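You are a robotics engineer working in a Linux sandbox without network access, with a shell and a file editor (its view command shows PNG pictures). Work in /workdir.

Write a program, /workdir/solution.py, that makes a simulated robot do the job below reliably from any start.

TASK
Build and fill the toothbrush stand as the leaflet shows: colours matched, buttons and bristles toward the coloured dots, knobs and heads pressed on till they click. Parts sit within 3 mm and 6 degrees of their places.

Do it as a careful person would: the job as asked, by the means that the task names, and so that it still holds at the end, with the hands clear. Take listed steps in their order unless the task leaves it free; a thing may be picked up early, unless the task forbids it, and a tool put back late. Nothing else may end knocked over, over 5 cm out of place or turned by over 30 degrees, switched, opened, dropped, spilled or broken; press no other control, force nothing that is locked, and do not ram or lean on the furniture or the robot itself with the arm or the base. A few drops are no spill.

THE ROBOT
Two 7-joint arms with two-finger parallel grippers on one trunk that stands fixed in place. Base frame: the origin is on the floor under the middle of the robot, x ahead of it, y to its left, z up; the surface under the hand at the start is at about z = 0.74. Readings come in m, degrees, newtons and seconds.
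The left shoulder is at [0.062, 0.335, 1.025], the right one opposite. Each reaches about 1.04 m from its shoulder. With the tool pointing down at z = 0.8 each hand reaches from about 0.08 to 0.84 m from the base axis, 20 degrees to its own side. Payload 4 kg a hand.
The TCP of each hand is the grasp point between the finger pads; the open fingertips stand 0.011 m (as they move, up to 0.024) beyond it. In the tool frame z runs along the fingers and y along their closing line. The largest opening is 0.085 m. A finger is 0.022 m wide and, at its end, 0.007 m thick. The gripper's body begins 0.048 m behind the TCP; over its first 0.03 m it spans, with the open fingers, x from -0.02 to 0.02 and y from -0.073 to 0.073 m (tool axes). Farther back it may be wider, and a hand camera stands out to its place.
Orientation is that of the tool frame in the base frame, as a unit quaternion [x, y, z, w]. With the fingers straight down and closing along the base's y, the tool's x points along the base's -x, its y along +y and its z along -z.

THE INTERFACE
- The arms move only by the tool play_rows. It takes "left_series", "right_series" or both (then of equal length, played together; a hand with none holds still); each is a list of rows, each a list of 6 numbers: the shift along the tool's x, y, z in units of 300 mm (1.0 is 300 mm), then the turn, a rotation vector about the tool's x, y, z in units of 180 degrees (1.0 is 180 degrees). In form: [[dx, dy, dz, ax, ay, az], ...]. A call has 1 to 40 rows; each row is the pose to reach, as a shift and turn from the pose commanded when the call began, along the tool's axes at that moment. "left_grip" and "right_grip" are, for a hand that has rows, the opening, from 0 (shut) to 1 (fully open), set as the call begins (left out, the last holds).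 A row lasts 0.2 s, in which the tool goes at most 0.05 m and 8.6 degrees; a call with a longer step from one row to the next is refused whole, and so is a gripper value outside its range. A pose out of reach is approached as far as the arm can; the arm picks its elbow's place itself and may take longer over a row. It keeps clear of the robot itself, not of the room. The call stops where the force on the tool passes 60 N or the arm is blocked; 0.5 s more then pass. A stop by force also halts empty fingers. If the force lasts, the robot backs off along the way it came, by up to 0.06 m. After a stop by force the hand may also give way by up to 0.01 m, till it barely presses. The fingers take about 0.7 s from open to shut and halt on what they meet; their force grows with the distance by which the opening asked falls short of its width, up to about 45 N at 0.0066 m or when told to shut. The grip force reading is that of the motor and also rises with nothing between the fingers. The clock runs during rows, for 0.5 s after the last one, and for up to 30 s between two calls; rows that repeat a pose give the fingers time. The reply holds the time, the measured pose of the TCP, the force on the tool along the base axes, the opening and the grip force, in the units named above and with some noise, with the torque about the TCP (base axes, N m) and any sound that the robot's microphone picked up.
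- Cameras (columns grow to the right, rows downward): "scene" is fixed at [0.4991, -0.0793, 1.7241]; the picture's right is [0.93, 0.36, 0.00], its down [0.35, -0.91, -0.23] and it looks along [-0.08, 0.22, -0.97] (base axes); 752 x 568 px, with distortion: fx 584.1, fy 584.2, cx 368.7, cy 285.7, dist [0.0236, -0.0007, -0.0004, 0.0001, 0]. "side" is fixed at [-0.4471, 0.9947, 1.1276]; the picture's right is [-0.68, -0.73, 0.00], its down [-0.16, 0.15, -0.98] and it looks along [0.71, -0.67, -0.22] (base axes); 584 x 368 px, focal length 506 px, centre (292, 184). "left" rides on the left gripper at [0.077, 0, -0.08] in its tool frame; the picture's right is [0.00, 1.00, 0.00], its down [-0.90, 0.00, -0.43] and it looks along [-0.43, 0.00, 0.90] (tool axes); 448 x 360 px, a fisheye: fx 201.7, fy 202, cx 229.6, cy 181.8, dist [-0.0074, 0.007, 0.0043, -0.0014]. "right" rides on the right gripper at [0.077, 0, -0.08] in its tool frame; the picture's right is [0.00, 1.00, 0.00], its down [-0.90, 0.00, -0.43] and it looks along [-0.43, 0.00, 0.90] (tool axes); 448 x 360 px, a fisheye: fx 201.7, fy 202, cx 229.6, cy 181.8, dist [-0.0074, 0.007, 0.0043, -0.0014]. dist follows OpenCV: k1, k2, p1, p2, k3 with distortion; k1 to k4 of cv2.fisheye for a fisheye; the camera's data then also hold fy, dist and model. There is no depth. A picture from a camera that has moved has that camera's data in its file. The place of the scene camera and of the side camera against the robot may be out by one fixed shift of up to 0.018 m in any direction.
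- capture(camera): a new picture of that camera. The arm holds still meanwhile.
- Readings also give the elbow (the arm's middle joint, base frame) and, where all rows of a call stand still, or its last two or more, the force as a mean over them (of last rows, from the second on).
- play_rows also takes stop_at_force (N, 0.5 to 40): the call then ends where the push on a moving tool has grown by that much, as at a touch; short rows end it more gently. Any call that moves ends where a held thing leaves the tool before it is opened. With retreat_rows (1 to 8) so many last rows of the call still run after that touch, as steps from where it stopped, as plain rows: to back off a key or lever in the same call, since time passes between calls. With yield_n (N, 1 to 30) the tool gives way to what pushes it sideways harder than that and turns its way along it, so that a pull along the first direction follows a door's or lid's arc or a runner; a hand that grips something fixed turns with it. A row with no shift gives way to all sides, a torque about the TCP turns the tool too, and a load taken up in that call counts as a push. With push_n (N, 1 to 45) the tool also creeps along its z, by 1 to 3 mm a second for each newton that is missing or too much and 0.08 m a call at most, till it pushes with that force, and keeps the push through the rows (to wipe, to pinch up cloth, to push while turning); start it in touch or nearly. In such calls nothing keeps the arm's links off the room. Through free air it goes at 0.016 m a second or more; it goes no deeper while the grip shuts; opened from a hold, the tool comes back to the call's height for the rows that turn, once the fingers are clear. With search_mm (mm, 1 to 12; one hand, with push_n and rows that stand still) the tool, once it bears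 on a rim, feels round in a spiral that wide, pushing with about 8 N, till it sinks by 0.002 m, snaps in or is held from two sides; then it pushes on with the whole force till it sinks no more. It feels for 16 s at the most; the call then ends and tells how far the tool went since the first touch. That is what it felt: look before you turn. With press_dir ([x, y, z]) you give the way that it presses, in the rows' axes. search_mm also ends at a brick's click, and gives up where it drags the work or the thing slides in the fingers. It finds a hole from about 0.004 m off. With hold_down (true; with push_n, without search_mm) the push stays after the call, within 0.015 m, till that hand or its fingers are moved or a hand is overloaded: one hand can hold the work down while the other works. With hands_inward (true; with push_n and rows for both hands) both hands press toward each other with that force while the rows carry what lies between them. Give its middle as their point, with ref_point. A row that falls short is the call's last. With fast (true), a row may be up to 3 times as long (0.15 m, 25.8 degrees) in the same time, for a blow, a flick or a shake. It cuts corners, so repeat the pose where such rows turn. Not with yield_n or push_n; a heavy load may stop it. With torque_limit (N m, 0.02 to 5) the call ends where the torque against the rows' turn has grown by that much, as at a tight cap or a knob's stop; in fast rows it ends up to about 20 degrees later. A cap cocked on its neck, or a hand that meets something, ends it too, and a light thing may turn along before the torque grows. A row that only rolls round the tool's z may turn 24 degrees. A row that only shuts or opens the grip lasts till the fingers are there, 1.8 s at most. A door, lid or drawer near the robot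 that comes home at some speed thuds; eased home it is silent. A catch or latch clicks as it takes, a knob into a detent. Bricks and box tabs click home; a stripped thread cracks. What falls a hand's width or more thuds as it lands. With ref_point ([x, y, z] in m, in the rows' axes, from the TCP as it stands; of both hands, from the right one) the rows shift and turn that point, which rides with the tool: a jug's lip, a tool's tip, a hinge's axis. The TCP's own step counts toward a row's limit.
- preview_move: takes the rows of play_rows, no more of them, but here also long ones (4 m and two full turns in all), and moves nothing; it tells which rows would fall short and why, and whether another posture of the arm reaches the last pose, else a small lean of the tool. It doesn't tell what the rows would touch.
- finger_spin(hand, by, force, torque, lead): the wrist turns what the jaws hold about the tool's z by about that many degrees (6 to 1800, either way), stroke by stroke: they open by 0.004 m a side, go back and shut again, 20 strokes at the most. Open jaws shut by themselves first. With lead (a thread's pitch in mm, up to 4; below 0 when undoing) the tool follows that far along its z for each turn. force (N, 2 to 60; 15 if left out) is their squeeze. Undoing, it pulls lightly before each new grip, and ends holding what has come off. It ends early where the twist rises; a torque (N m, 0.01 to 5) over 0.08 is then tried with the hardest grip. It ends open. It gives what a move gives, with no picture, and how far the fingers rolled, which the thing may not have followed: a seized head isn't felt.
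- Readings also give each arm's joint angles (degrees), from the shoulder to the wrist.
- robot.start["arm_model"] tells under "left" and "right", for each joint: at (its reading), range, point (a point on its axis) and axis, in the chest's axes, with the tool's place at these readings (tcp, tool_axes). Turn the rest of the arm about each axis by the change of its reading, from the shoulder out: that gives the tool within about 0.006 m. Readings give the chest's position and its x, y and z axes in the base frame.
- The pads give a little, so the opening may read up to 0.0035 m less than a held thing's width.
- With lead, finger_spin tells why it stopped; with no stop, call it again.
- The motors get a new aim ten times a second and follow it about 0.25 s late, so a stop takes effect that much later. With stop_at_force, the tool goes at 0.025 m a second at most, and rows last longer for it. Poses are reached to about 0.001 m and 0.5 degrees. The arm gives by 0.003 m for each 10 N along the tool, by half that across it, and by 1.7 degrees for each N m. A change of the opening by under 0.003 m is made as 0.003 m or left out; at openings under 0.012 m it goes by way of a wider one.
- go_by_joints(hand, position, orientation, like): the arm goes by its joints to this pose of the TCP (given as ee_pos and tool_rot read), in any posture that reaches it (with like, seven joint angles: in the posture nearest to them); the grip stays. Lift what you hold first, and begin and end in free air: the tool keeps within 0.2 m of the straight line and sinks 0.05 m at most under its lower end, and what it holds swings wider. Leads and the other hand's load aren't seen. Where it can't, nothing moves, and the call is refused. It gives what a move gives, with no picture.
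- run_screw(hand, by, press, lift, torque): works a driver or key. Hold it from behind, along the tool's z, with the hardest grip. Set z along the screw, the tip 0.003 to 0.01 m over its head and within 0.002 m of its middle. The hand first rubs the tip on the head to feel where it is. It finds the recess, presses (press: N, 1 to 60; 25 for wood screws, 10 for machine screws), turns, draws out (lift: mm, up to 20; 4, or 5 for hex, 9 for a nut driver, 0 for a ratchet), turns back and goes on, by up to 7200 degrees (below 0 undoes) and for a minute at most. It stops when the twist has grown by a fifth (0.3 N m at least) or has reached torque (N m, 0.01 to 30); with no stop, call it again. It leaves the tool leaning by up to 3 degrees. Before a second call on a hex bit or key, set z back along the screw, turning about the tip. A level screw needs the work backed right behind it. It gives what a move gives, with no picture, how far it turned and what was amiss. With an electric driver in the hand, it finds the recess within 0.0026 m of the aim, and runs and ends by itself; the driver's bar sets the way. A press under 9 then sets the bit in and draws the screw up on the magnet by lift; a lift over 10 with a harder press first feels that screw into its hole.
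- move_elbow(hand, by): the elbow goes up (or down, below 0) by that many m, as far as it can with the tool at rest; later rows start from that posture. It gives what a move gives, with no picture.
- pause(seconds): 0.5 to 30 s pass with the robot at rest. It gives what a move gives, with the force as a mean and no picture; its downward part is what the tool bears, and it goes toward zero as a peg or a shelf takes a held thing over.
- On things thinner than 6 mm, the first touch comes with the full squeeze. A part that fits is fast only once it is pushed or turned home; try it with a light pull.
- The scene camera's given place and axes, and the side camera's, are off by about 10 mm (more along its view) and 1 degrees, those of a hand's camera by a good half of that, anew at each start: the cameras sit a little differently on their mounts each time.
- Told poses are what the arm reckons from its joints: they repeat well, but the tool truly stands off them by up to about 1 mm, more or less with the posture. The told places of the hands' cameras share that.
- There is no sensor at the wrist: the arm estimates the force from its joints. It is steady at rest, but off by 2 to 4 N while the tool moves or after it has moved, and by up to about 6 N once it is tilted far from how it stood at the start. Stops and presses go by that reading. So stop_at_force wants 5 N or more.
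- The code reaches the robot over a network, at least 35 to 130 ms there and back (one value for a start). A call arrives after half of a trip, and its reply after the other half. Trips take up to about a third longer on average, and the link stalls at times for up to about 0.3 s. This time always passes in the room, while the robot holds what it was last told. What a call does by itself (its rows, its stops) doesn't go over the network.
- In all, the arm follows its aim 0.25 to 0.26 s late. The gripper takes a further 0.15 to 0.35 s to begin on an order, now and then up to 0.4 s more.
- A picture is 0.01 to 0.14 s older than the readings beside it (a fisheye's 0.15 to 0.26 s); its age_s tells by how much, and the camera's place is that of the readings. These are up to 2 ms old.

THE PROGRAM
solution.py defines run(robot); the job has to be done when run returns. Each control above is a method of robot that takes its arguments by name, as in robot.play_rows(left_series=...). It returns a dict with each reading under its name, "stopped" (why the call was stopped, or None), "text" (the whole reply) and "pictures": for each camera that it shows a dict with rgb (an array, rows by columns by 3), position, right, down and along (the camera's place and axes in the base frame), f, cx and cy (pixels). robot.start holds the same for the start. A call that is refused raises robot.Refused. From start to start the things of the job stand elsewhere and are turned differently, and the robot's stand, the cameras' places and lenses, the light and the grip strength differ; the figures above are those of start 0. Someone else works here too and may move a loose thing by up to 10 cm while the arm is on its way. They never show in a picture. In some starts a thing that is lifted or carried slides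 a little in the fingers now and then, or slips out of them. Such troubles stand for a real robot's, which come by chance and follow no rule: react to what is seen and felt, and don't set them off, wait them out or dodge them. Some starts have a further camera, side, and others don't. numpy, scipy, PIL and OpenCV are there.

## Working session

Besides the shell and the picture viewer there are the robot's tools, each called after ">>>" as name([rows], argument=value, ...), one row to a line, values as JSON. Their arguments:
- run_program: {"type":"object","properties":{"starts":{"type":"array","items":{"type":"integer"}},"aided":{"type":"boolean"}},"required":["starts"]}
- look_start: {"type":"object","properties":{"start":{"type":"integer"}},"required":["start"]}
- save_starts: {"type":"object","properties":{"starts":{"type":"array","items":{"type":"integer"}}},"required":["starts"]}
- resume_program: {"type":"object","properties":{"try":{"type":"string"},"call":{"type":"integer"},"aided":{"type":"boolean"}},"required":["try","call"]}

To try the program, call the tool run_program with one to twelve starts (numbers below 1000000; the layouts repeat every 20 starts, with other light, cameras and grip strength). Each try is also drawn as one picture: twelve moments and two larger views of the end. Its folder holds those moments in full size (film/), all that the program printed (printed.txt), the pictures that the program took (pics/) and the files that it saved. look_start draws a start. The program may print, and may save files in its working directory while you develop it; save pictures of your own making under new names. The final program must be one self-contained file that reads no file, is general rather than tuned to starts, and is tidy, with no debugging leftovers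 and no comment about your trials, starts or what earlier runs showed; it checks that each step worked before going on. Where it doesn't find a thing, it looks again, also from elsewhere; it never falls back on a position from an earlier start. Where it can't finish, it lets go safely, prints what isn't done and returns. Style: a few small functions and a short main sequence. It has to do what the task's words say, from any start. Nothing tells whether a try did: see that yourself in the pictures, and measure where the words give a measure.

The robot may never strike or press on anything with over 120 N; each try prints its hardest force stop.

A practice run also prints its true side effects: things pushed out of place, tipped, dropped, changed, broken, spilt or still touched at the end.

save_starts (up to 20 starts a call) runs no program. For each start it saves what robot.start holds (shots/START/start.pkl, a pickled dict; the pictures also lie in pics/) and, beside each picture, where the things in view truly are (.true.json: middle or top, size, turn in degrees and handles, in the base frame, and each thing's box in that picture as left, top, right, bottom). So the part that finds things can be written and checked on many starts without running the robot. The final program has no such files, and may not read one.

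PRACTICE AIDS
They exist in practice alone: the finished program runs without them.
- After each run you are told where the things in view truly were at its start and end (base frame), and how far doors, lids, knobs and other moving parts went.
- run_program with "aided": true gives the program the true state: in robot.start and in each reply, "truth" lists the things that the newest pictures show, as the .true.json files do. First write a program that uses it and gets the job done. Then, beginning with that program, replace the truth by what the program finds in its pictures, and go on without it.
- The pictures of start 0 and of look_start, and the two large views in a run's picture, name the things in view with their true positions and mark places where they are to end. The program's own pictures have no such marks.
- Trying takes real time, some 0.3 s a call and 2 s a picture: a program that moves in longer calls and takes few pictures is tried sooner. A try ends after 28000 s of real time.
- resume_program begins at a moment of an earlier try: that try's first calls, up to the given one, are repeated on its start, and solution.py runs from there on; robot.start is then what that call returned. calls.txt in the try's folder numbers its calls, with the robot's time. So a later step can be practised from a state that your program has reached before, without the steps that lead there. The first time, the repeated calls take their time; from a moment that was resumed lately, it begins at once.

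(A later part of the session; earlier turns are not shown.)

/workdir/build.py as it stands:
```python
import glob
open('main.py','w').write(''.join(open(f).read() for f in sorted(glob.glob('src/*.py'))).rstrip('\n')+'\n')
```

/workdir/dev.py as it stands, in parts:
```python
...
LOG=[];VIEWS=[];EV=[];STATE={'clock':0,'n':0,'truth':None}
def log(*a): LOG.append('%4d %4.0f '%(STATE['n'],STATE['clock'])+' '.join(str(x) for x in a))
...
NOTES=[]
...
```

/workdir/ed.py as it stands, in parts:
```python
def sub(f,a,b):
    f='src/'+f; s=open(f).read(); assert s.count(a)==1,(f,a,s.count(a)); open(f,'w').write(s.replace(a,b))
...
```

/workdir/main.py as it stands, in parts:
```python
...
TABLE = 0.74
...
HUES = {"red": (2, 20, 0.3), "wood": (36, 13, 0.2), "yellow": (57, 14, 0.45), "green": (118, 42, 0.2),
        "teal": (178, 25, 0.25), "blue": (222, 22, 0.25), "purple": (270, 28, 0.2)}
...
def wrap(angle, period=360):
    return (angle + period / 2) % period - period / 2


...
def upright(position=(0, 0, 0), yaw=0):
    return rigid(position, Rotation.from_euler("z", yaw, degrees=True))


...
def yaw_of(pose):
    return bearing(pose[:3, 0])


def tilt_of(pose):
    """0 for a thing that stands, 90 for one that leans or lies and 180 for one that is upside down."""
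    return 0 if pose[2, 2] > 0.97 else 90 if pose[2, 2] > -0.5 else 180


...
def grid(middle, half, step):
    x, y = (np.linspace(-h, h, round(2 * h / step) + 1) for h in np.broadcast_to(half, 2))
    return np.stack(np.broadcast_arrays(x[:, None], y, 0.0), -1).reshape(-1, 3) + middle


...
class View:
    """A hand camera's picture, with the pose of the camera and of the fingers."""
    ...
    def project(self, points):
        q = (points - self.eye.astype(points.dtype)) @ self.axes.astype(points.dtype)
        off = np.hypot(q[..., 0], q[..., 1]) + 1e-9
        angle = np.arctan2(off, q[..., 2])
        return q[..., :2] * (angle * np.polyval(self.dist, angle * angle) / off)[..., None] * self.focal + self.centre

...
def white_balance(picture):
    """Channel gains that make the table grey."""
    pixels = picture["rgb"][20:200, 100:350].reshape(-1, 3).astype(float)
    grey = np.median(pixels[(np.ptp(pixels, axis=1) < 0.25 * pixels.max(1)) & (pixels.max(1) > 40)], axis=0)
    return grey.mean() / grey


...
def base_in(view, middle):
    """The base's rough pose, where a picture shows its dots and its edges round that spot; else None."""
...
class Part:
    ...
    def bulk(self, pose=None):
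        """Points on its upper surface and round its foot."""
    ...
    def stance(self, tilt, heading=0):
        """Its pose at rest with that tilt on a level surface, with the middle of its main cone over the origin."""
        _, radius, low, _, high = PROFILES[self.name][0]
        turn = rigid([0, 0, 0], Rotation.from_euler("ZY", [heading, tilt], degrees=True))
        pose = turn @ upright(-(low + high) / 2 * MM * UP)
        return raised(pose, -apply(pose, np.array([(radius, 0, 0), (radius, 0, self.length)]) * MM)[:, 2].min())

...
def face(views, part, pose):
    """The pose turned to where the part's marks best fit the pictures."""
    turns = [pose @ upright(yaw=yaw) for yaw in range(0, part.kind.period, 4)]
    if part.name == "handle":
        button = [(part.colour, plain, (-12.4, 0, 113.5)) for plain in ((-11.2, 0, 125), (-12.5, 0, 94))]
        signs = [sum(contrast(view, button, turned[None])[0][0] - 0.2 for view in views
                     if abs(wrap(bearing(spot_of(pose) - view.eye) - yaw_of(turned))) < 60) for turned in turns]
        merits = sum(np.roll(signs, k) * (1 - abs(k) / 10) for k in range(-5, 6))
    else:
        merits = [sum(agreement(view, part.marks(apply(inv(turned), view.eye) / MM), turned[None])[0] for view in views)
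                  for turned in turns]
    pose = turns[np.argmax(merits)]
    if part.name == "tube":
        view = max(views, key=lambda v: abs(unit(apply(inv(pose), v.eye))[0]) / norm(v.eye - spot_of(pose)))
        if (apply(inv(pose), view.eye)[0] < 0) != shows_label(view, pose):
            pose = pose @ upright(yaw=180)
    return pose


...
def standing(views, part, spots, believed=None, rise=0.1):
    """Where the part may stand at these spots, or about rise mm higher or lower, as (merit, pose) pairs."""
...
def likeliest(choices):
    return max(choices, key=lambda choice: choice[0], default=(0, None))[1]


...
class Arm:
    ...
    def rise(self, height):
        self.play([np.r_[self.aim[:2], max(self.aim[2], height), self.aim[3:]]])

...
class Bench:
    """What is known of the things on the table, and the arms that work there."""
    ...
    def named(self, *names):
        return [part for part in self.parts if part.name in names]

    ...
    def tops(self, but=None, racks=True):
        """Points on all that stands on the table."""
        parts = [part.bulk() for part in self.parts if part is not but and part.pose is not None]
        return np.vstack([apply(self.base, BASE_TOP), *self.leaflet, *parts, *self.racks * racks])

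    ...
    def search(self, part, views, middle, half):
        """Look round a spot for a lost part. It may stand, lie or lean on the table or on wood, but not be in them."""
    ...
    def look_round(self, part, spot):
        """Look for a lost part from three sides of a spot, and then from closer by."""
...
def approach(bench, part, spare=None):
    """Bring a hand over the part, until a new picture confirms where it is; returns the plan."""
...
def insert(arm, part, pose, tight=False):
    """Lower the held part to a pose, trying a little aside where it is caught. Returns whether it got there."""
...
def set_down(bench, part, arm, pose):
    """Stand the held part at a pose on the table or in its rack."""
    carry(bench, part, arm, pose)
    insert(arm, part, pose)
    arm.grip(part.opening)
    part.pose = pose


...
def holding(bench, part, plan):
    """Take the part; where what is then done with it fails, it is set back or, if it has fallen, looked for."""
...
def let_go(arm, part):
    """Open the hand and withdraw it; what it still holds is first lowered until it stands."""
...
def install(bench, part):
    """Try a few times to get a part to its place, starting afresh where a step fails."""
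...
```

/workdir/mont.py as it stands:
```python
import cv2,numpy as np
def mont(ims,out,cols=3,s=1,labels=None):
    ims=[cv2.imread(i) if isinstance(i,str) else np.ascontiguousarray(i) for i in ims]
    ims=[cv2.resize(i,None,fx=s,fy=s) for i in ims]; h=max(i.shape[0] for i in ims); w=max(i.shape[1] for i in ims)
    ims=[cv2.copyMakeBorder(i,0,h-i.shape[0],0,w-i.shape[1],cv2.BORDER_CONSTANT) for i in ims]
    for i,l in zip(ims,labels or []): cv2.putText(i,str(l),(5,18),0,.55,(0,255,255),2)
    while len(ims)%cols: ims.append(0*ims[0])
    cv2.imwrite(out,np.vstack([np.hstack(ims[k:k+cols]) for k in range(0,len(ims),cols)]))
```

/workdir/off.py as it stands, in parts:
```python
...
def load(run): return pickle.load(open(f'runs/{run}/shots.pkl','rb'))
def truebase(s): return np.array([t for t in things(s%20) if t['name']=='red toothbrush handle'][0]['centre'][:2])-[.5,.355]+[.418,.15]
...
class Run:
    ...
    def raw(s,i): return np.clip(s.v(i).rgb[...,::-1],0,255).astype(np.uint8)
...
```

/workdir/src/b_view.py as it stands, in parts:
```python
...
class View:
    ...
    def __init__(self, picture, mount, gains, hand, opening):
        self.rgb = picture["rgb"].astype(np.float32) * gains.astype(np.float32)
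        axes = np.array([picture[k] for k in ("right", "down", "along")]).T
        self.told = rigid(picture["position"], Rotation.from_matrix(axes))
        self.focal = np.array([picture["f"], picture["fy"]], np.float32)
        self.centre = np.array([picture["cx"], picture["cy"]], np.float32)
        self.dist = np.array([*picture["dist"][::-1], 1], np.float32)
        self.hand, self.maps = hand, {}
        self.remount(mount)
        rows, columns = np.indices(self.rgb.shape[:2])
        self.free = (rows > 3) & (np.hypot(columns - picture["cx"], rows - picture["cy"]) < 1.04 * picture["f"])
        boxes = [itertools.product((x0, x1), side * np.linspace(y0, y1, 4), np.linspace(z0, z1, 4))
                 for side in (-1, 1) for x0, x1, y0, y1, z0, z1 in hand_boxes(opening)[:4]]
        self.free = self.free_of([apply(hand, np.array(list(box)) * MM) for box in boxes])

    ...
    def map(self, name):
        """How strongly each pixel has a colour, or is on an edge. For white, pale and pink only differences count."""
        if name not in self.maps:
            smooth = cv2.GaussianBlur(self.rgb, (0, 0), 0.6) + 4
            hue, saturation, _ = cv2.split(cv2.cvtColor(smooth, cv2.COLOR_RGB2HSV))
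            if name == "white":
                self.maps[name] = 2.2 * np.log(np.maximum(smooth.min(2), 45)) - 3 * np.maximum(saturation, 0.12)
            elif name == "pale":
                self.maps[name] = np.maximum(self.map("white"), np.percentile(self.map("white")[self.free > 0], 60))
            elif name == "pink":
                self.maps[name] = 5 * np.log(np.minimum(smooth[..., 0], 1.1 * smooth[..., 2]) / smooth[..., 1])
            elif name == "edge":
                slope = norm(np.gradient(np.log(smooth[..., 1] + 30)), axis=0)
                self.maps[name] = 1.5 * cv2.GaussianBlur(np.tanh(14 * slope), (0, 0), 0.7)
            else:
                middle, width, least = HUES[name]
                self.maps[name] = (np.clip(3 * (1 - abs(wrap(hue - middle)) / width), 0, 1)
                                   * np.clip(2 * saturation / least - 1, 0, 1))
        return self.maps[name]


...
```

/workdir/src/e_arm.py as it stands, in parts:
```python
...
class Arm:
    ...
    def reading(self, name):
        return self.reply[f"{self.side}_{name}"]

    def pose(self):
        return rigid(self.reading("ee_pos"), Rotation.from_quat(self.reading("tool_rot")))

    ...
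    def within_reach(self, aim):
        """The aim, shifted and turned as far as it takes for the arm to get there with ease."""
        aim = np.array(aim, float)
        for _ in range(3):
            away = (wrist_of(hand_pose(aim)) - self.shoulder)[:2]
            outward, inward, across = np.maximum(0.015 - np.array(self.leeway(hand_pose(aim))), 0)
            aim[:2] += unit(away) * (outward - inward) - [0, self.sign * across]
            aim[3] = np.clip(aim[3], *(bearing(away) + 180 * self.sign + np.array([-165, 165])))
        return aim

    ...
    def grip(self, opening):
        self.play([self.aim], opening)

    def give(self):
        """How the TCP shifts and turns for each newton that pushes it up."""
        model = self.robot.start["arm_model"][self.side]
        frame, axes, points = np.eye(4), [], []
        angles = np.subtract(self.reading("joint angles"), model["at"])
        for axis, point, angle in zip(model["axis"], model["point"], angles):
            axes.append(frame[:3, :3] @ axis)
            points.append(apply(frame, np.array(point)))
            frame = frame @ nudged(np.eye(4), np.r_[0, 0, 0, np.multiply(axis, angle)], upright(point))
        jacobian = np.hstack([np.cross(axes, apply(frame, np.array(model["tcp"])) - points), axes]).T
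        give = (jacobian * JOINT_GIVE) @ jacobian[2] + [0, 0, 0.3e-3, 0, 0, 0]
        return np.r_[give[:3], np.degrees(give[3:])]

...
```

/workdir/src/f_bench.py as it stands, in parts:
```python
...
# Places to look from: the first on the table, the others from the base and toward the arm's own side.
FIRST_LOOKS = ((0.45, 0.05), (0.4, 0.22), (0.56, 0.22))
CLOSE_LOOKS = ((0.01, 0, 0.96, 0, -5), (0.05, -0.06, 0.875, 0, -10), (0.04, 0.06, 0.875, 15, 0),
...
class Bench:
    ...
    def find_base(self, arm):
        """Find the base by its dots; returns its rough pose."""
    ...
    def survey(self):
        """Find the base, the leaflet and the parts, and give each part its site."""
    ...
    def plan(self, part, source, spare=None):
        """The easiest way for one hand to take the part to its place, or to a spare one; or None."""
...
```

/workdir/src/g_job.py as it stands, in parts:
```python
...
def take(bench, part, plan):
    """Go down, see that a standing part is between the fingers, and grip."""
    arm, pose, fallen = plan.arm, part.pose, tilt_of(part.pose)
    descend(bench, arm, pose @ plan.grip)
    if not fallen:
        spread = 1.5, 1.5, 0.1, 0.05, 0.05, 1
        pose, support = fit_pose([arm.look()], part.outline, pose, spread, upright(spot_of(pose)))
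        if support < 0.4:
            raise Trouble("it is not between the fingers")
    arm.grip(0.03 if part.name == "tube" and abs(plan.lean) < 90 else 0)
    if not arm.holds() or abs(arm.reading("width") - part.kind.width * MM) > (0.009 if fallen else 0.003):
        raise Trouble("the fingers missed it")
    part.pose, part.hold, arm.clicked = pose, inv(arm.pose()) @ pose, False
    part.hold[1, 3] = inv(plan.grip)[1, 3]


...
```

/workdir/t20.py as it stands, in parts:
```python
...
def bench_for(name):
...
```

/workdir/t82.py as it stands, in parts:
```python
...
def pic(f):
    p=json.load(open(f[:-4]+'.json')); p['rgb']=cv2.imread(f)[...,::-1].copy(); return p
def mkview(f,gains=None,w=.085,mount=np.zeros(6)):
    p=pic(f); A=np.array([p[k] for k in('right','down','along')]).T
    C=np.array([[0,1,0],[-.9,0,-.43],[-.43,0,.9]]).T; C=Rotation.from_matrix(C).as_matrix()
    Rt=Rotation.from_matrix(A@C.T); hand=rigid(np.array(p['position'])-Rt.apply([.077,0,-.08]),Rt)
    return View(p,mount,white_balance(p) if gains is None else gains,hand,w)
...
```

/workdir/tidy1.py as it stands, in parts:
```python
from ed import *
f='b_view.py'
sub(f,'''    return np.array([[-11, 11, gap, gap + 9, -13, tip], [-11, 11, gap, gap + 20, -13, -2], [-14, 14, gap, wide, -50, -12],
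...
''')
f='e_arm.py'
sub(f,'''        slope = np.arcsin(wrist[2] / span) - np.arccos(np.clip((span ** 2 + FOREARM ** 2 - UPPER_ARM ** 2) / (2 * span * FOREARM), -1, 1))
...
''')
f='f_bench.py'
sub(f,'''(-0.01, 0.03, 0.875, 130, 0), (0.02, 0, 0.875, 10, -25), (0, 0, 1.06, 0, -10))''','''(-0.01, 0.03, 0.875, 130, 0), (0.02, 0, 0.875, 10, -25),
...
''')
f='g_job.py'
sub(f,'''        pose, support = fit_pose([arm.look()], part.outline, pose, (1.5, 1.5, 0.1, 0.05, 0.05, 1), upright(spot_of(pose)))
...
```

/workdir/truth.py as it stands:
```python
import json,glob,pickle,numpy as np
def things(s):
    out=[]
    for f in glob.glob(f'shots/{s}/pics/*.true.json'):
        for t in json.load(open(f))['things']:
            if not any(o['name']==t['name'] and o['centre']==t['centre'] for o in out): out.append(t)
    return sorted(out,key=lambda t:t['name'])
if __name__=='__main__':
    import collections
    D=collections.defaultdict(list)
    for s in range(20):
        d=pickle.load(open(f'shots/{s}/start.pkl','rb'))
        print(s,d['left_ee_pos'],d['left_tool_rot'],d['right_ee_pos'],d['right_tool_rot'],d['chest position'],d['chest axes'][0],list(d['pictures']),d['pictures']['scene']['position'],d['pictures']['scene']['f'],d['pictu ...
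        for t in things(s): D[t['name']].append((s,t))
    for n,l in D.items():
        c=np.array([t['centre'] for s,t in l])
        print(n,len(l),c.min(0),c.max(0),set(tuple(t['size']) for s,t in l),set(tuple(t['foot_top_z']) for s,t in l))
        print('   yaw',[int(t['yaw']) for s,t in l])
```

View /workdir/v/a.png

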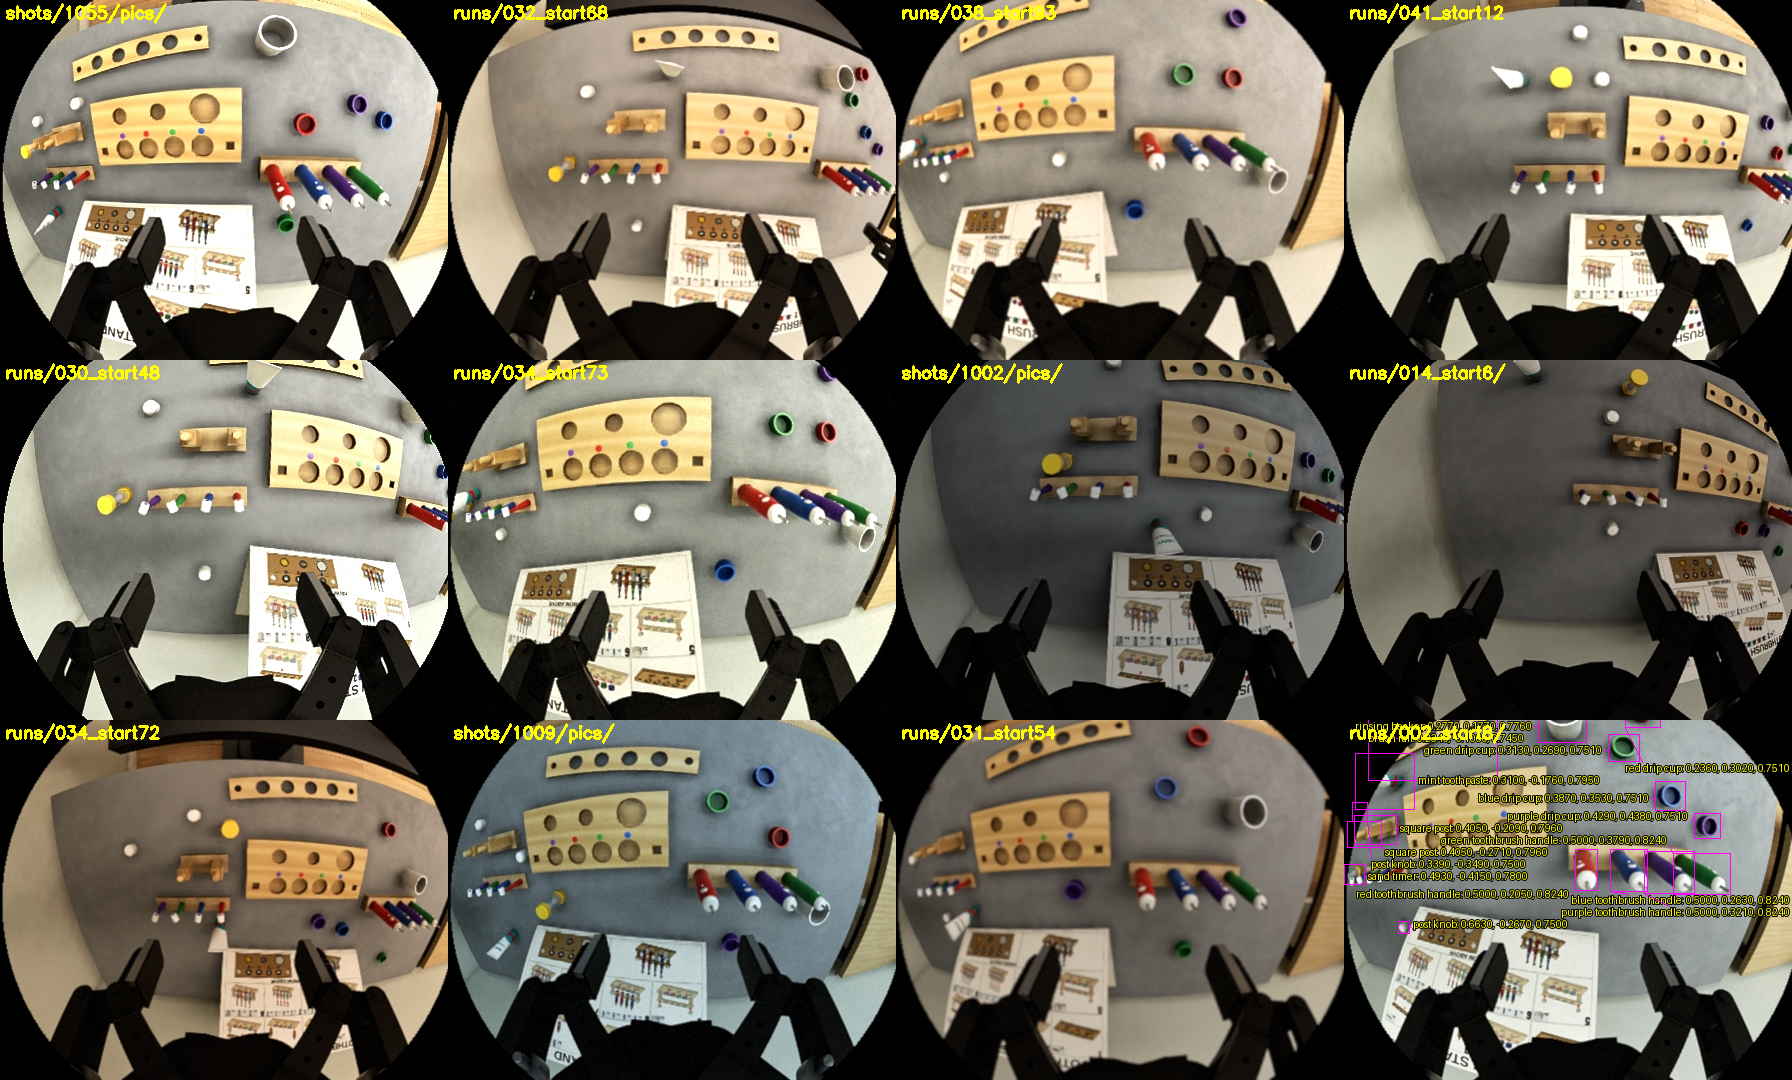

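```bash
cd /workdir && cat > t84.py <<'E'
from t82 import *
for f,box in (('runs/041_start127/pics/061_right.png',(60,180,225,365)),('shots/1055/pics/000_left.png',(25,165,70,245)),('runs/032_start68/pics/000_right.png',(25,165,180,370))):
    p=pic(f); g=white_balance(p); a,b,c,d=box; raw=cv2.GaussianBlur(p['rgb'].astype(np.float32),(0,0),.6)[a:b,c:d]
    h,s,v=cv2.split(cv2.cvtColor(raw*g.astype(np.float32)+4,cv2.COLOR_RGB2HSV)); w=(s>.2)&(h>15)&(h<80)
    print(f,g*100)
    for lo,hi in ((180,220),(220,235),(235,245),(245,250),(250,253),(253,256)):
        m=w&(raw[...,0]>=lo)&(raw[...,0]<hi); print('  ',lo,m.sum(),np.percentile(h[m],[5,50,95,99.5]),np.percentile(s[m]*100,[1,5,50]))
E
python t84.py; cat t20.py
```

```text
runs/041_start127/pics/061_right.png [ 95.   98.7 107.1]
   180 1031 [33.5 37.5 45.7 71.7] [20.4 22.2 45.3]
   220 449 [35.7 39.9 47.4 58.1] [20.5 21.5 39.7]
   235 618 [37.6 39.5 48.1 55.5] [20.8 23.2 42. ]
   245 702 [39.  40.5 51.  54.3] [20.7 22.9 42.2]
   250 934 [40.  41.5 50.2 55.2] [21.5 26.9 40.6]
   253 3146 [41.4 46.  56.7 61.5] [20.3 21.8 35.3]
shots/1055/pics/000_left.png [ 96.3  99.4 104.7]
   180 1504 [33.6 36.5 48.7 67.4] [22.4 25.8 48.2]
   220 542 [35.8 42.  54.9 70.3] [20.3 24.2 36.4]
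   235 728 [36.8 43.6 57.1 63. ] [22.4 25.  36.1]
   245 587 [37.8 42.2 57.  60.7] [23.7 26.8 41.3]
   250 1204 [38.7 42.7 54.8 65.5] [23.2 28.4 44.7]
   253 6665 [40.6 48.5 62.3 65.9] [26.  27.4 38.4]
runs/032_start68/pics/000_right.png [ 90.6  99.4 112.4]
   180 1577 [34.1 37.3 42.8 46.4] [20.9 22.7 40.1]
   220 824 [37.8 40.2 46.5 70.3] [20.5 22.2 36.4]
   235 548 [40.  42.2 46.9 62. ] [20.3 20.9 31.9]
   245 396 [41.4 43.5 48.9 58.6] [20.3 21.6 29.6]
   250 551 [42.2 44.4 50.9 55.6] [20.5 21.9 30.3]
   253 4275 [43.5 48.2 53.7 55.6] [20.3 21.  26.8]
from off import *
import sys
C=pickle.load(open('calib.pkl','rb'))
class R: pass
def bench_for(name):
    s=int(name.split('start')[1]); r=R(); r.start=pickle.load(open(f'shots/{s%20}/start.pkl','rb')); b=Bench(r)
    if name.startswith('014'):
        S=load(name); V=[mk(S[i],C[s,S[i][0]][0],C[s,S[i][0]][2]) for i in (2,3,4,11,12,13)]; B={k:C[s,k][1] for k in ('left','right')}
    else:
        u=Run(name); V=[u.v(i) for i in (8,9,10,11,20,21,22,23)]; B=u.d['bases']
    for a in b.arms: a.park=lambda:None
    def fb(arm): b.stations=dict(zip(['purple','red','green','blue'],STATIONS)); b.base=B[arm.side]
    b.measure_base=fb; b.tour=lambda arm,l:V[:len(V)//2] if arm.sign>0 else V[len(V)//2:]
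    b.V=V
    return s,b
if __name__=='__main__':
  for name in sys.argv[2:]:
    s,b=bench_for(name)
    t=time.time(); b.survey(); print(name,'%.1fs'%(time.time()-t),'leaflet',b.leaflet[0][17]*1e3 if b.leaflet else None)
    T=things(s%20); out=[]
    for p in b.parts:
        nm={'tube':'toothpaste'}.get(p.name,p.name); tr=[x for x in T if x['name'].endswith(nm) and (p.colour is None or x['name'].startswith(p.colour))]
        if p.pose is None: out.append(f'{p} MISSING'); continue
        o=f'{str(p)[:1]}{p.name[:3]}'
        if tr:
            x=min(tr,key=lambda x:norm(x['centre'][:2]-p.pose[:2,3])); o+=' %.0f'%(norm(x['centre'][:2]-p.pose[:2,3])*1e3)
            if p.kind.period>15: o+='/%.0f'%wrap(yaw_of(p.pose)-x['yaw']-90,p.kind.period)
        else: o+=' y%.0f'%wrap(yaw_of(p.pose))
        out.append(o)
    print('  ',', '.join(out)); out=[]; t=time.time()
    if sys.argv[1]!='p': continue
    for p in b.parts:
        if p.pose is None: continue
        try:
            pl=b.plan(p); b.active=pl.arm; a=pl.arm.aim_for(p.pose@pl.grip); p.pose=b.goal(p)@pl.turn; e=pl.arm.aim_for(p.pose@pl.grip)
            out.append('%s%s %.1f%s%.0f>%.0f/%.0f'%(str(p)[0],p.name[:3],pl.cost,pl.arm.side[0],a[3],e[3],a[4]))
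        except Trouble: out.append(f'{p} NOPLAN'); p.pose=b.goal(p)
    print('  ','%.0fs'%(time.time()-t),', '.join(out))
```

```bash
cd /workdir && python - <<'E'
from ed import *
sub('b_view.py','''        self.hand, self.maps = hand, {}
''','''        self.glare = np.clip((cv2.blur(picture["rgb"][..., 0].astype(np.float32), (3, 3)) - 215) / 35, 0, 1)
        self.hand, self.maps = hand, {}
''')
sub('b_view.py','''                middle, width, least = HUES[name]
''','''                middle, width, least = HUES[name]
                if name == "wood":  # glare makes it pale and yellow
                    middle, width, least = middle + 11 * self.glare, width + 14 * self.glare, least - 0.06 * self.glare
''')
E
cat > t85.py <<'E'
from t82 import *
import pickle,re,main_ctx12_start as O,t82
from off import truebase,things
rows=sorted(pickle.load(open('expo.pkl','rb')),key=lambda r:-r[1])[:int(sys.argv[1])]
pic0=t82.pic
for gain in map(float,sys.argv[2:]):
    res=[]
    def pic(f):
        p=pic0(f); p['rgb']=np.clip(p['rgb']*gain,0,255).astype(np.uint8); return p
    t82.pic=pic
    for r in rows:
        f=r[0]; s=int(re.search(r'(?:shots/|start)(\d+)',f).group(1)); tb=truebase(s); o=[]
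        for M_ in (O,M):
            t82.View=M_.View; v=mkview(f); b=M_.base_in(v,tb); o.append(b is not None and norm(b[:2,3]-tb)<.02)
            tr=[x for x in things(s%20) if 'rail' in x['name']][0]; p=M_.Part('rail'); c=np.r_[tr['centre'][:2],TABLE]
            q=M_.likeliest(M_.standing([v],p,grid(c,.03,.004))); o.append(q is not None and norm(q[:3,3]-c)<.02)
        res.append(o)
    print(gain,'old base, rail; new base, rail',np.sum(res,0),'of',len(res),[rows[k][0][:17] for k,o in enumerate(res) if o[0]>o[2] or o[1]>o[3]])
E
python t82.py | grep -v ';'; time python t85.py 30 1 1.12 1.25
```

```text
[ 95.   98.7 107.1]
[513.9 102.3 758. ] [514.6 103.7 754.3] 0.9905609404136358
[343.2  80.7 758. ] [345.   78.7 758.3] 0.22300852343718974
1.0 old base, rail; new base, rail [27 25 30 27] of 30 []
1.12 old base, rail; new base, rail [17 17 28 26] of 30 []
1.25 old base, rail; new base, rail [ 7  4 25 22] of 30 [][ WARN:0@0.528] global loadsave.cpp:1063 imwrite_ Unsupported depth image for selected encoder is fallbacked to CV_8U.

real	0m43.157s
user	0m42.317s
sys	0m0.512s
```

```bash
cd /workdir && python - <<'E'
from ed import *
sub('f_bench.py','''        for _ in range(3):
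            self.base = self.find_base(arm)
''','''        for again in range(3):
            if again or self.base is None:
                self.base = self.find_base(arm)
''')
sub('f_bench.py','FIRST_LOOKS = ((0.45, 0.05), (0.4, 0.22), (0.56, 0.22))','FIRST_LOOKS = ((0.45, 0.05), (0.4, 0.15), (0.55, -0.05), (0.56, 0.22))')
sub('e_arm.py','''    def give(self):''','''    def grip_gently(self):
        """Shut the fingers step by step until they hold."""
        for opening in np.arange(0.0335, 0.005, -0.0035):
            self.grip(opening)
            if self.reading("grasp_force") > 14:
                return

    def give(self):''')
sub('g_job.py','''    arm.grip(0.03 if part.name == "tube" and abs(plan.lean) < 90 else 0)
''','''    if part.name == "tube":
        arm.grip_gently()
    else:
        arm.grip(0)
''')
sub('g_job.py','(0.009 if fallen else 0.003)','(0.011 if fallen else 0.003)')
E
grep -h "_grip': 0.353" runs/0[34]*/log.txt | grep -o "w[0-9.]* g[0-9]*" | sort | uniq | tr '\n' ' '
cat > t86.py <<'E'
from t20 import *
import off
class Run2(Run):
    def v(s,i):
        side,pic,g,hand,op,tr=s.d['views'][i]; pic=dict(pic); pic['rgb']=np.clip(pic['rgb']*GAIN,0,255).astype(np.uint8)
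        return View(pic,s.d['mounts'][side],g,hand,op)
import t20; t20.Run=Run2
for a in sys.argv[1:]:
    name,GAIN=a.split(':'); GAIN=float(GAIN)
    s,b=bench_for(name); b.seek=lambda p:None; b.survey(); T=things(s%20); out=[]
    for p in b.parts:
        nm={'tube':'toothpaste'}.get(p.name,p.name); tr=[x for x in T if x['name'].endswith(nm) and (p.colour is None or x['name'].startswith(p.colour))]
        if p.pose is None: out.append(f'{p} MISSING'); continue
        if tr:
            x=min(tr,key=lambda x:norm(x['centre'][:2]-p.pose[:2,3])); d=norm(x['centre'][:2]-p.pose[:2,3])*1e3; a_=wrap(yaw_of(p.pose)-x['yaw']-90,p.kind.period)*(p.kind.period>15)
            if d>3 or abs(a_)>10: out.append('%s %.0f/%.0f'%(p,d,a_))
    print(a,'grey',[int(np.median(v.rgb[20:200,100:350])) for v in (b.V[0],b.V[-1])],'leaflet',bool(b.leaflet),out,flush=True)
E
time python t86.py 038_start93:1 038_start93:1.2 034_start73:1.2 030_start48:1.2 040_start100:1.6 040_start101:1.6 040_start102:0.6 040_start103:0.6
```

```text
w29.9 g0 w30.0 g0 w30.4 g0 w30.8 g0 w32.8 g15 w33.3 g18 w33.5 g17 w33.5 g21 w33.5 g22 w33.6 g20 w33.6 g24 w33.8 g20 w33.8 g21 w33.9 g16 w33.9 g21 w34.0 g14 w34.0 g16 w34.0 g17 w34.0 g19 w34.0 g20 w34.0 g24 w34.0 g26 w34.1 g22 w34.3 g16 w34.3 g19 w34.3 g22 w34.4 g15 w34.4 g16 w34.4 g17 w34.4 g18 w34.4 g19 w34.4 g20 w34.4 g22 w34.5 g15 w34.5 g17 w34.5 g18 w34.5 g22 w34.7 g17 w34.8 g14 w34.8 g16 w34.8 g17 w34.8 g18 w34.8 g21 w34.9 g18 w34.9 g20 w35.0 g16 038_start93:1 grey [146, 110] leaflet True []
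038_start93:1.2 grey [175, 132] leaflet True []
034_start73:1.2 grey [176, 138] leaflet True []
030_start48:1.2 grey [162, 173] leaflet True []
040_start100:1.6 grey [200, 161] leaflet True ['post MISSING', 'beaker 4/0']
040_start101:1.6 grey [155, 163] leaflet True ['knob MISSING', 'purple handle 3/-0', 'timer 3/0']
040_start102:0.6 grey [53, 45] leaflet True []
040_start103:0.6 grey [52, 50] leaflet True []
real	2m24.663s
user	2m21.030s
sys	0m1.084s
```

```bash
cd /workdir && python - <<'E'
from ed import *
sub('e_arm.py','np.arange(0.0335, 0.005, -0.0035)','np.arange(0.03, 0.005, -0.0035)')
sub('e_arm.py','"grasp_force") > 14','"grasp_force") > 12')
E
python build.py; cat > tube_wrap.py <<'E'
import sys; sys.path.insert(0,'/workdir')
import dev, numpy as np
from dev import M,LOG,NOTES,log,STATE
def lay(b,part,tilt,rng):
    spots=M.grid([.44,0,b.base[2,3]-M.BASE_HEIGHT],(.16,.44),.02); tree=M.cKDTree(b.tops(part)[:,:2])
    for s in rng.permutation(spots):
        place=M.upright(s)@part.stance(tilt,rng.uniform(0,360))
        if tree.query(part.bulk(place)[:,:2])[0].min()<.04: continue
        k=len(LOG); ok=b.plan(part,part.pose,place); del LOG[k:]
        if ok: break
    plan=M.approach(b,part,place)
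    with M.holding(b,part,plan): M.set_down(b,part,plan.arm,place@M.upright(yaw=plan.turn))
    NOTES[-1:]=['LAID']; b.look_round(part,place[:3,3])
def test(robot):
    b=M.Bench(robot); b.survey(); t=b.named('tube')[0]; STATE['part']='tube'; rng=np.random.default_rng(1); log('===== tube')
    grips=M.Part.grips
    M.Part.grips=lambda s,f:[(y,l,105) for y in (0,180) for l in (-50,-45,45,50)]
    lay(b,t,90,rng)
    for cond in (lambda g:g[2]==38.5 and abs(g[1])==90, lambda g:g[2]==71.5 and abs(g[1])==90, lambda g:g[2]==22, lambda g:g[2]==5):
        M.Part.grips=lambda s,f:[g for g in grips(s,f) if cond(g)] if f else grips(s,f)
        try:
            if M.tilt_of(t.pose): lay(b,t,90,rng)
        except M.Trouble as e: M.let_go(b.active,t)
    M.Part.grips=grips
    M.install(b,t); M.install(b,t); b.active.rise(M.HIGH)
M.run=test
run=dev.run
E
python -c "
import main as M;print(sorted({g[2] for g in M.Part('tube').grips(1)}))"; cp tube_wrap.py solution.py
```

```text
[5, np.float64(22.0), np.float64(38.50000000000001), np.float64(55.0), np.float64(71.50000000000001), np.float64(88.0), 105]
```

```bash
cd /workdir && sed -i 's/g\[2\]==38.5/round(g[2],1)==38.5/; s/g\[2\]==71.5/round(g[2],1)==71.5/' tube_wrap.py && cp tube_wrap.py solution.py
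```

```text
(no output)
```

>>> run_program(starts=[127,1055])

```text
start 127: the program ran to its end; ended at 691 s after 443 calls; force stops 0; side effects: tb paste on the floor; picture: runs/045_start127/film.png
truly, at the start (base frame, m): square post middle [0.505, -0.109, 0.796], turned -90.0 degrees; square post middle [0.505, -0.171, 0.796], turned -90.0 degrees; brush rail middle [0.352, 0.088, 0.745], turned -85.0 degrees; blue drip cup middle [0.772, 0.398, 0.751], turned 141.0 degrees; blue toothbrush handle middle [0.6, 0.363, 0.824], turned -78.0 degrees; green drip cup middle [0.513, 0.517, 0.751], turned 34.0 degrees; green toothbrush handle middle [0.6, 0.479, 0.824], turned -115.0 degrees; red drip cup middle [0.533, 0.421, 0.751], turned -6.0 degrees; red toothbrush handle middle [0.6, 0.305, 0.824], turned -60.0 degrees; purple drip cup middle [0.458, 0.339, 0.751], turned 91.0 degrees; purple toothbrush handle middle [0.6, 0.421, 0.824], turned -98.0 degrees; rinsing beaker middle [0.407, 0.466, 0.776], turned -144.0 degrees; mint toothpaste middle [0.423, -0.238, 0.795], turned 39.0 degrees; sand timer middle [0.427, -0.162, 0.78], turned 62.0 degrees; post knob middle [0.34, -0.134, 0.75], turned 23.0 degrees; post knob middle [0.425, -0.097, 0.75], turned 89.0 degrees
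truly, at the end (base frame, m): square post middle [0.505, -0.109, 0.796], turned -90.0 degrees; square post middle [0.505, -0.171, 0.796], turned -90.0 degrees; brush rail middle [0.352, 0.088, 0.745], turned -85.0 degrees; blue drip cup middle [0.772, 0.398, 0.751], turned 141.0 degrees; blue toothbrush handle middle [0.6, 0.363, 0.824], turned -78.0 degrees; green drip cup middle [0.513, 0.517, 0.751], turned 34.0 degrees; green toothbrush handle middle [0.6, 0.479, 0.824], turned -115.0 degrees; red drip cup middle [0.533, 0.421, 0.751], turned -6.0 degrees; red toothbrush handle middle [0.6, 0.305, 0.824], turned -60.0 degrees; purple drip cup middle [0.458, 0.339, 0.751], turned 91.0 degrees; purple toothbrush handle middle [0.6, 0.421, 0.824], turned -98.0 degrees; rinsing beaker middle [0.407, 0.466, 0.776], turned -144.0 degrees; mint toothpaste middle [0.185, -0.557, 0.011], turned -40.0 degrees; sand timer middle [0.427, -0.162, 0.78], turned 62.0 degrees; post knob middle [0.34, -0.134, 0.75], turned 23.0 degrees; post knob middle [0.425, -0.097, 0.75], turned 89.0 degrees
cpu 55 clock 691 placed 0 | tube@132:16pecks LAID [318 -448 758]/90 [319 -448 758]/90 LAID [586 -391 756]/90 [586 -392 757]/90 LAID [325 -412 758]/90 [325 -412 757]/90 it slipped out of the [324 -411 757]/90 [324 -411 758]/90 LAID None it is not

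start 1055: the program ran to its end; ended at 107 s after 84 calls; force stops 0; side effects: none; picture: runs/045_start1055/film.png
truly, at the start (base frame, m): square post middle [0.505, -0.259, 0.796], turned -90.0 degrees; square post middle [0.505, -0.321, 0.796], turned -90.0 degrees; brush rail middle [0.365, -0.103, 0.745], turned -87.0 degrees; blue drip cup middle [0.485, 0.407, 0.751], turned -115.0 degrees; blue toothbrush handle middle [0.6, 0.213, 0.824], turned -78.0 degrees; green drip cup middle [0.732, 0.202, 0.751], turned 134.0 degrees; green toothbrush handle middle [0.6, 0.329, 0.824], turned -115.0 degrees; red drip cup middle [0.511, 0.215, 0.751], turned -122.0 degrees; red toothbrush handle middle [0.6, 0.155, 0.824], turned -60.0 degrees; purple drip cup middle [0.461, 0.327, 0.751], turned -26.0 degrees; purple toothbrush handle middle [0.6, 0.271, 0.824], turned -98.0 degrees; rinsing beaker middle [0.366, 0.147, 0.776], turned -108.0 degrees; mint toothpaste middle [0.72, -0.43, 0.795], turned 124.0 degrees; sand timer middle [0.518, -0.393, 0.78], turned 61.0 degrees; post knob middle [0.459, -0.402, 0.75], turned 93.0 degrees; post knob middle [0.444, -0.245, 0.75], turned 173.0 degrees
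truly, at the end (base frame, m): square post middle [0.505, -0.259, 0.796], turned -90.0 degrees; square post middle [0.505, -0.321, 0.796], turned -90.0 degrees; brush rail middle [0.365, -0.103, 0.745], turned -87.0 degrees; blue drip cup middle [0.485, 0.407, 0.751], turned -115.0 degrees; blue toothbrush handle middle [0.6, 0.213, 0.824], turned -78.0 degrees; green drip cup middle [0.732, 0.202, 0.751], turned 134.0 degrees; green toothbrush handle middle [0.6, 0.329, 0.824], turned -115.0 degrees; red drip cup middle [0.511, 0.215, 0.751], turned -122.0 degrees; red toothbrush handle middle [0.6, 0.155, 0.824], turned -60.0 degrees; purple drip cup middle [0.461, 0.327, 0.751], turned -26.0 degrees; purple toothbrush handle middle [0.6, 0.271, 0.824], turned -98.0 degrees; rinsing beaker middle [0.366, 0.147, 0.776], turned -108.0 degrees; mint toothpaste middle [0.72, -0.43, 0.795], turned 124.0 degrees; sand timer middle [0.518, -0.393, 0.78], turned 61.0 degrees; post knob middle [0.459, -0.402, 0.75], turned 93.0 degrees; post knob middle [0.444, -0.245, 0.75], turned 173.0 degrees
Traceback (most recent call last):
  File "/workdir/dev.py", line 110, in run
    try: M.run(Proxy(robot))
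         ~~~~~^^^^^^^^^^^^^^
  File "solution.py", line 18, in test
    lay(b,t,90,rng)
    ~~~^^^^^^^^^^^^
  File "solution.py", line 11, in lay
    plan=M.approach(b,part,place)
  File "/workdir/dev.py", line 33, in g
    try: r=f(*a,**k)
           ~^^^^^^^^
  File "/workdir/main.py", line 1249, in approach
    raise Blocked("no hand can take it to its place")
main.Blocked: no hand can take it to its place

cpu 22 clock 107 placed 0
```

```bash
cd /workdir && awk '/===== tube/{p=1} p' runs/045_start127/log.txt | grep -E "plan tube|_grip|TROUBLE|gap|inhand|search|heard" | grep -v "grip': 1.0" | cut -c1-175 | awk '!/gap/ || (g++%6==0)' | head -120
```

```text
  84   99   plan tube right grip [-232.  -50.] key 0 -50 turn 0 tilt 0 > (90, array([ 312., -445.,  755.]))
  87  126     r play {'right_grip': 0.624} [ 420.3 -232.4  899.1] F [-0.8 -0.8  2.3] w53.3 g0 q3467 [ 25.  92.  95. -16.] 
  89  127   plan tube right grip [-230.  -50.] key 0 -50 turn 0 tilt 0 > (90, array([ 312., -445.,  755.]))
  91  129     r play {'right_grip': 0.624} [ 419.2 -233.8  899.9] F [-1.  -0.1  1. ] w53.3 g0 q3467 [ 25.  91.  96. -16.] 
  93  134   gap -0.7
  96  137     r play {'right_grip': np.float64(0.353)} [ 419.9 -233.7  841.7] F [-1.1 -0.1  2.8] w34.1 g23 q3467 [ 23.  92.  90. -11.] 
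 100  145   inhand [-0.2 -0.8 -0.1] [ 0.1 -0.3 -0.1]
 112  159   gap 20.3
 124  172   gap 20.1
 133  183     r play {'right_grip': 0.624} [ 392.4 -387.8  764.9] F [2.3 0.4 0.3] w52.8 g0 q3467 [  47.   96.   69. -129.] 
 146  215   search tube [ 318.4 -448.1  757.6][-135.8   82.3 -174.9]
 157  233   search tube [ 318.8 -448.3  758.3][-140.8   82.1 -180. ]
 157  233   plan tube right grip [-141.   -8.] key -180 90 turn 0 tilt 90 > (90, array([ 589., -396.,  755.]))
 159  240     r play {'right_grip': 0.624} [ 347.4 -424.5  899.5] F [0.2 0.2 0.5] w52.8 g0 q3467 [-14. 120.  50.  41.] 
 161  241   plan tube right grip [-140.   -8.] key -180 90 turn 0 tilt 90 > (90, array([ 589., -396.,  755.]))
 163  243     r play {'right_grip': 0.624} [ 348.9 -424.2  900. ] F [-0.2  0.4  0.2] w52.8 g0 q3467 [-14. 120.  50.  41.] 
 167  252     r play {'right_grip': np.float64(0.353)} [ 349.3 -424.2  767.2] F [-1.   0.4 -0.7] w30.5 g2 q3467 [ -5. 129.  24.  29.] 
 168  254     r play {'right_grip': np.float64(0.312)} [ 349.3 -424.1  767.4] F [-0.8  0.  -0.5] w28.8 g8 q3467 [ -5. 129.  24.  29.] 
 169  256     r play {'right_grip': np.float64(0.271)} [ 349.4 -424.1  767.5] F [-1.   0.1 -0.8] w27.1 g22 q3467 [ -5. 129.  24.  29.] 
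 173  265   inhand [-1.8 -1.6  0.6] [0.1 1.4 0.2]
 175  269   gap 2.2
 176  270     r play {'right_grip': 0.624} [ 554. -410.  767.] F [ 0.1 -0.3  0.1] w53.3 g0 q3467 [  22.   97.   41. -124.] 
 188  294   search tube [ 585.5 -391.3  755.9][ 24.3  85.3 180. ]
 199  312   search tube [ 585.8 -391.5  756.7][  24.2   84.7 -180. ]
 199  312   plan tube right grip [-156.    5.] key 0 -90 turn -15 tilt 90 > (90, array([ 328., -414.,  755.]))
 201  319     r play {'right_grip': 0.624} [ 521.8 -420.2  900.2] F [0.6 1.9 0.4] w53.3 g0 q3467 [-15.  99.  49.  31.] 
 203  320   plan tube right grip [-155.    5.] key 0 -90 turn -15 tilt 90 > (90, array([ 328., -414.,  755.]))
 205  322     r play {'right_grip': 0.624} [ 522.5 -420.6  900.1] F [ 0.6  1.6 -0.2] w53.3 g0 q3467 [-15.  99.  49.  32.] 
 209  332     r play {'right_grip': np.float64(0.353)} [ 521.9 -419.8  767.3] F [-0.7  1.6  2.6] w32.4 g14 q3467 [-11. 106.  29.  30.] 
 212  337   inhand [-0.1  0.1 -0.6] [-0.   0.7  0.1]
 215  342     r play {'right_grip': 0.624} [ 274.  -458.4  766.6] F [-0.9  1.6  2.4] w54.0 g0 q3467 [-12. 129.  30.  66.] 
 226  361   search tube [ 324.6 -411.7  757.6][  37.2   83.7 -179.5]
 237  378   search tube [ 324.6 -412.   757.4][  37.    84.  -179.5]
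 237  378   plan tube right grip [-323.   14.] key -180 110 turn 15 tilt 90 > (90, array([ 316., -409.,  755.]))
 240  390     r play {'right_grip': 0.624} [ 305.4 -425.7  900. ] F [0.8 1.1 0.2] w53.3 g0 q3467 [ -29.  123.   55. -152.] 
 242  392   plan tube right grip [-324.   14.] key -180 110 turn 15 tilt 90 > (90, array([ 316., -409.,  755.]))
 244  394     r play {'right_grip': 0.624} [ 306.1 -426.7  900.1] F [0.5 1.2 0. ] w53.3 g0 q3467 [ -29.  123.   55. -152.] 
 248  403     r play {'right_grip': np.float64(0.353)} [ 305.8 -426.6  768. ] F [ 0.7  0.7 -0.9] w30.5 g0 q3467 [  -1.  132.   26. -157.] 
 249  404     r play {'right_grip': np.float64(0.312)} [ 305.7 -426.5  768.2] F [ 0.8  0.9 -0.2] w25.9 g37 q3467 [  -1.  132.   26. -157.] 
 250  405 TROUBLE in set_down it slipped out of the fingers
 262  429   search tube [ 324.3 -410.9  757.5][  40.    82.6 -177.5]
 273  446   search tube [ 324.4 -411.5  757.9][ 32.5  82.9 175.3]
 276  452   plan tube right grip [-143.  -38.] key 0 -135 turn 0 tilt 90 > (90, array([ 283., -211.,  755.]))
 278  457     r play {'right_grip': 0.624} [ 317.2 -417.1  899.8] F [1.3 1.4 0.3] w53.3 g0 q3467 [ -1. 111.  73.  20.] 
 280  458   plan tube right grip [-143.  -38.] key 0 -135 turn 0 tilt 90 > (90, array([ 283., -211.,  755.]))
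 282  460     r play {'right_grip': 0.624} [ 318.6 -417.3  899.9] F [1.3 0.9 0.1] w53.3 g0 q3467 [ -1. 111.  73.  20.] 
 286  469     r play {'right_grip': np.float64(0.353)} [ 317.7 -416.9  767.8] F [1.5 0.  0.1] w30.0 g0 q3467 [  1. 114.  54.  12.] 
 287  470     r play {'right_grip': np.float64(0.312)} [ 317.7 -416.9  767.9] F [1.4 0.  0.1] w26.9 g3 q3467 [  1. 114.  54.  12.] 
 288  471     r play {'right_grip': np.float64(0.271)} [ 317.8 -416.9  767.9] F [1.3 0.2 0.4] w25.2 g14 q3467 [  1. 114.  54.  12.] 
 291  475   inhand [-0.1  0.4  2.4] [-0.1 -1.5 -0.1]
 294  480     r play {'right_grip': 0.624} [ 281.2 -217.   765.1] F [1.2 0.  1.1] w53.5 g0 q3467 [-12. 110.  64.  -0.] ['heard: thud, thud']
 305  500   search tube None
 316  516   search tube None
 330  530   search tube None
 346  550   search tube None
 360  570   search tube None
 376  594   search tube None
 376  594 TROUBLE in approach it is not found
 393  619   search tube None
 409  640   search tube None
 423  658   search tube None
 439  682   search tube None
 439  682 TROUBLE in approach it is not found
```

```bash
cd /workdir && cat > t87.py <<'E'
from t82 import *
from off import mont,truebase
ims=[];lab=[]
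for f,s in (('runs/041_start127/pics/061_right.png',7),('runs/041_start127/pics/065_right.png',7),('runs/041_start120/pics/061_right.png',0),('runs/041_start121/pics/061_right.png',1),('runs/041_start127/pics/054_left.png',7),('runs/041_start120/pics/054_left.png',0)):
    if not glob.glob(f): f=sorted(glob.glob(f[:-13]+'0[56]*'+f[-10:]))[0]
    v=mkview(f); im=cv2.resize(cv2.imread(f),None,fx=1.4,fy=1.4); b=truebase(s)
    for dx,c in ((-.25,(0,0,255)),(-.2,(0,255,255)),(.3,(255,0,0))):
        for p in v.project(np.array([[b[0]+dx,b[1]+y,TABLE] for y in np.arange(-.6,.61,.02)])): cv2.circle(im,tuple((p*1.4).astype(int)),1,c,-1)
    for dy in (-.6,.6):
        for p in v.project(np.array([[b[0]+x,b[1]+dy,TABLE] for x in np.arange(-.2,.3,.02)])): cv2.circle(im,tuple((p*1.4).astype(int)),1,(0,255,0),-1)
    ims.append(im); lab.append('%s %.3f %.3f'%(f[9:17],*b))
mont(ims,'v/a.png',cols=3,labels=lab)
E
python t87.py
```

```text
(no output)
```

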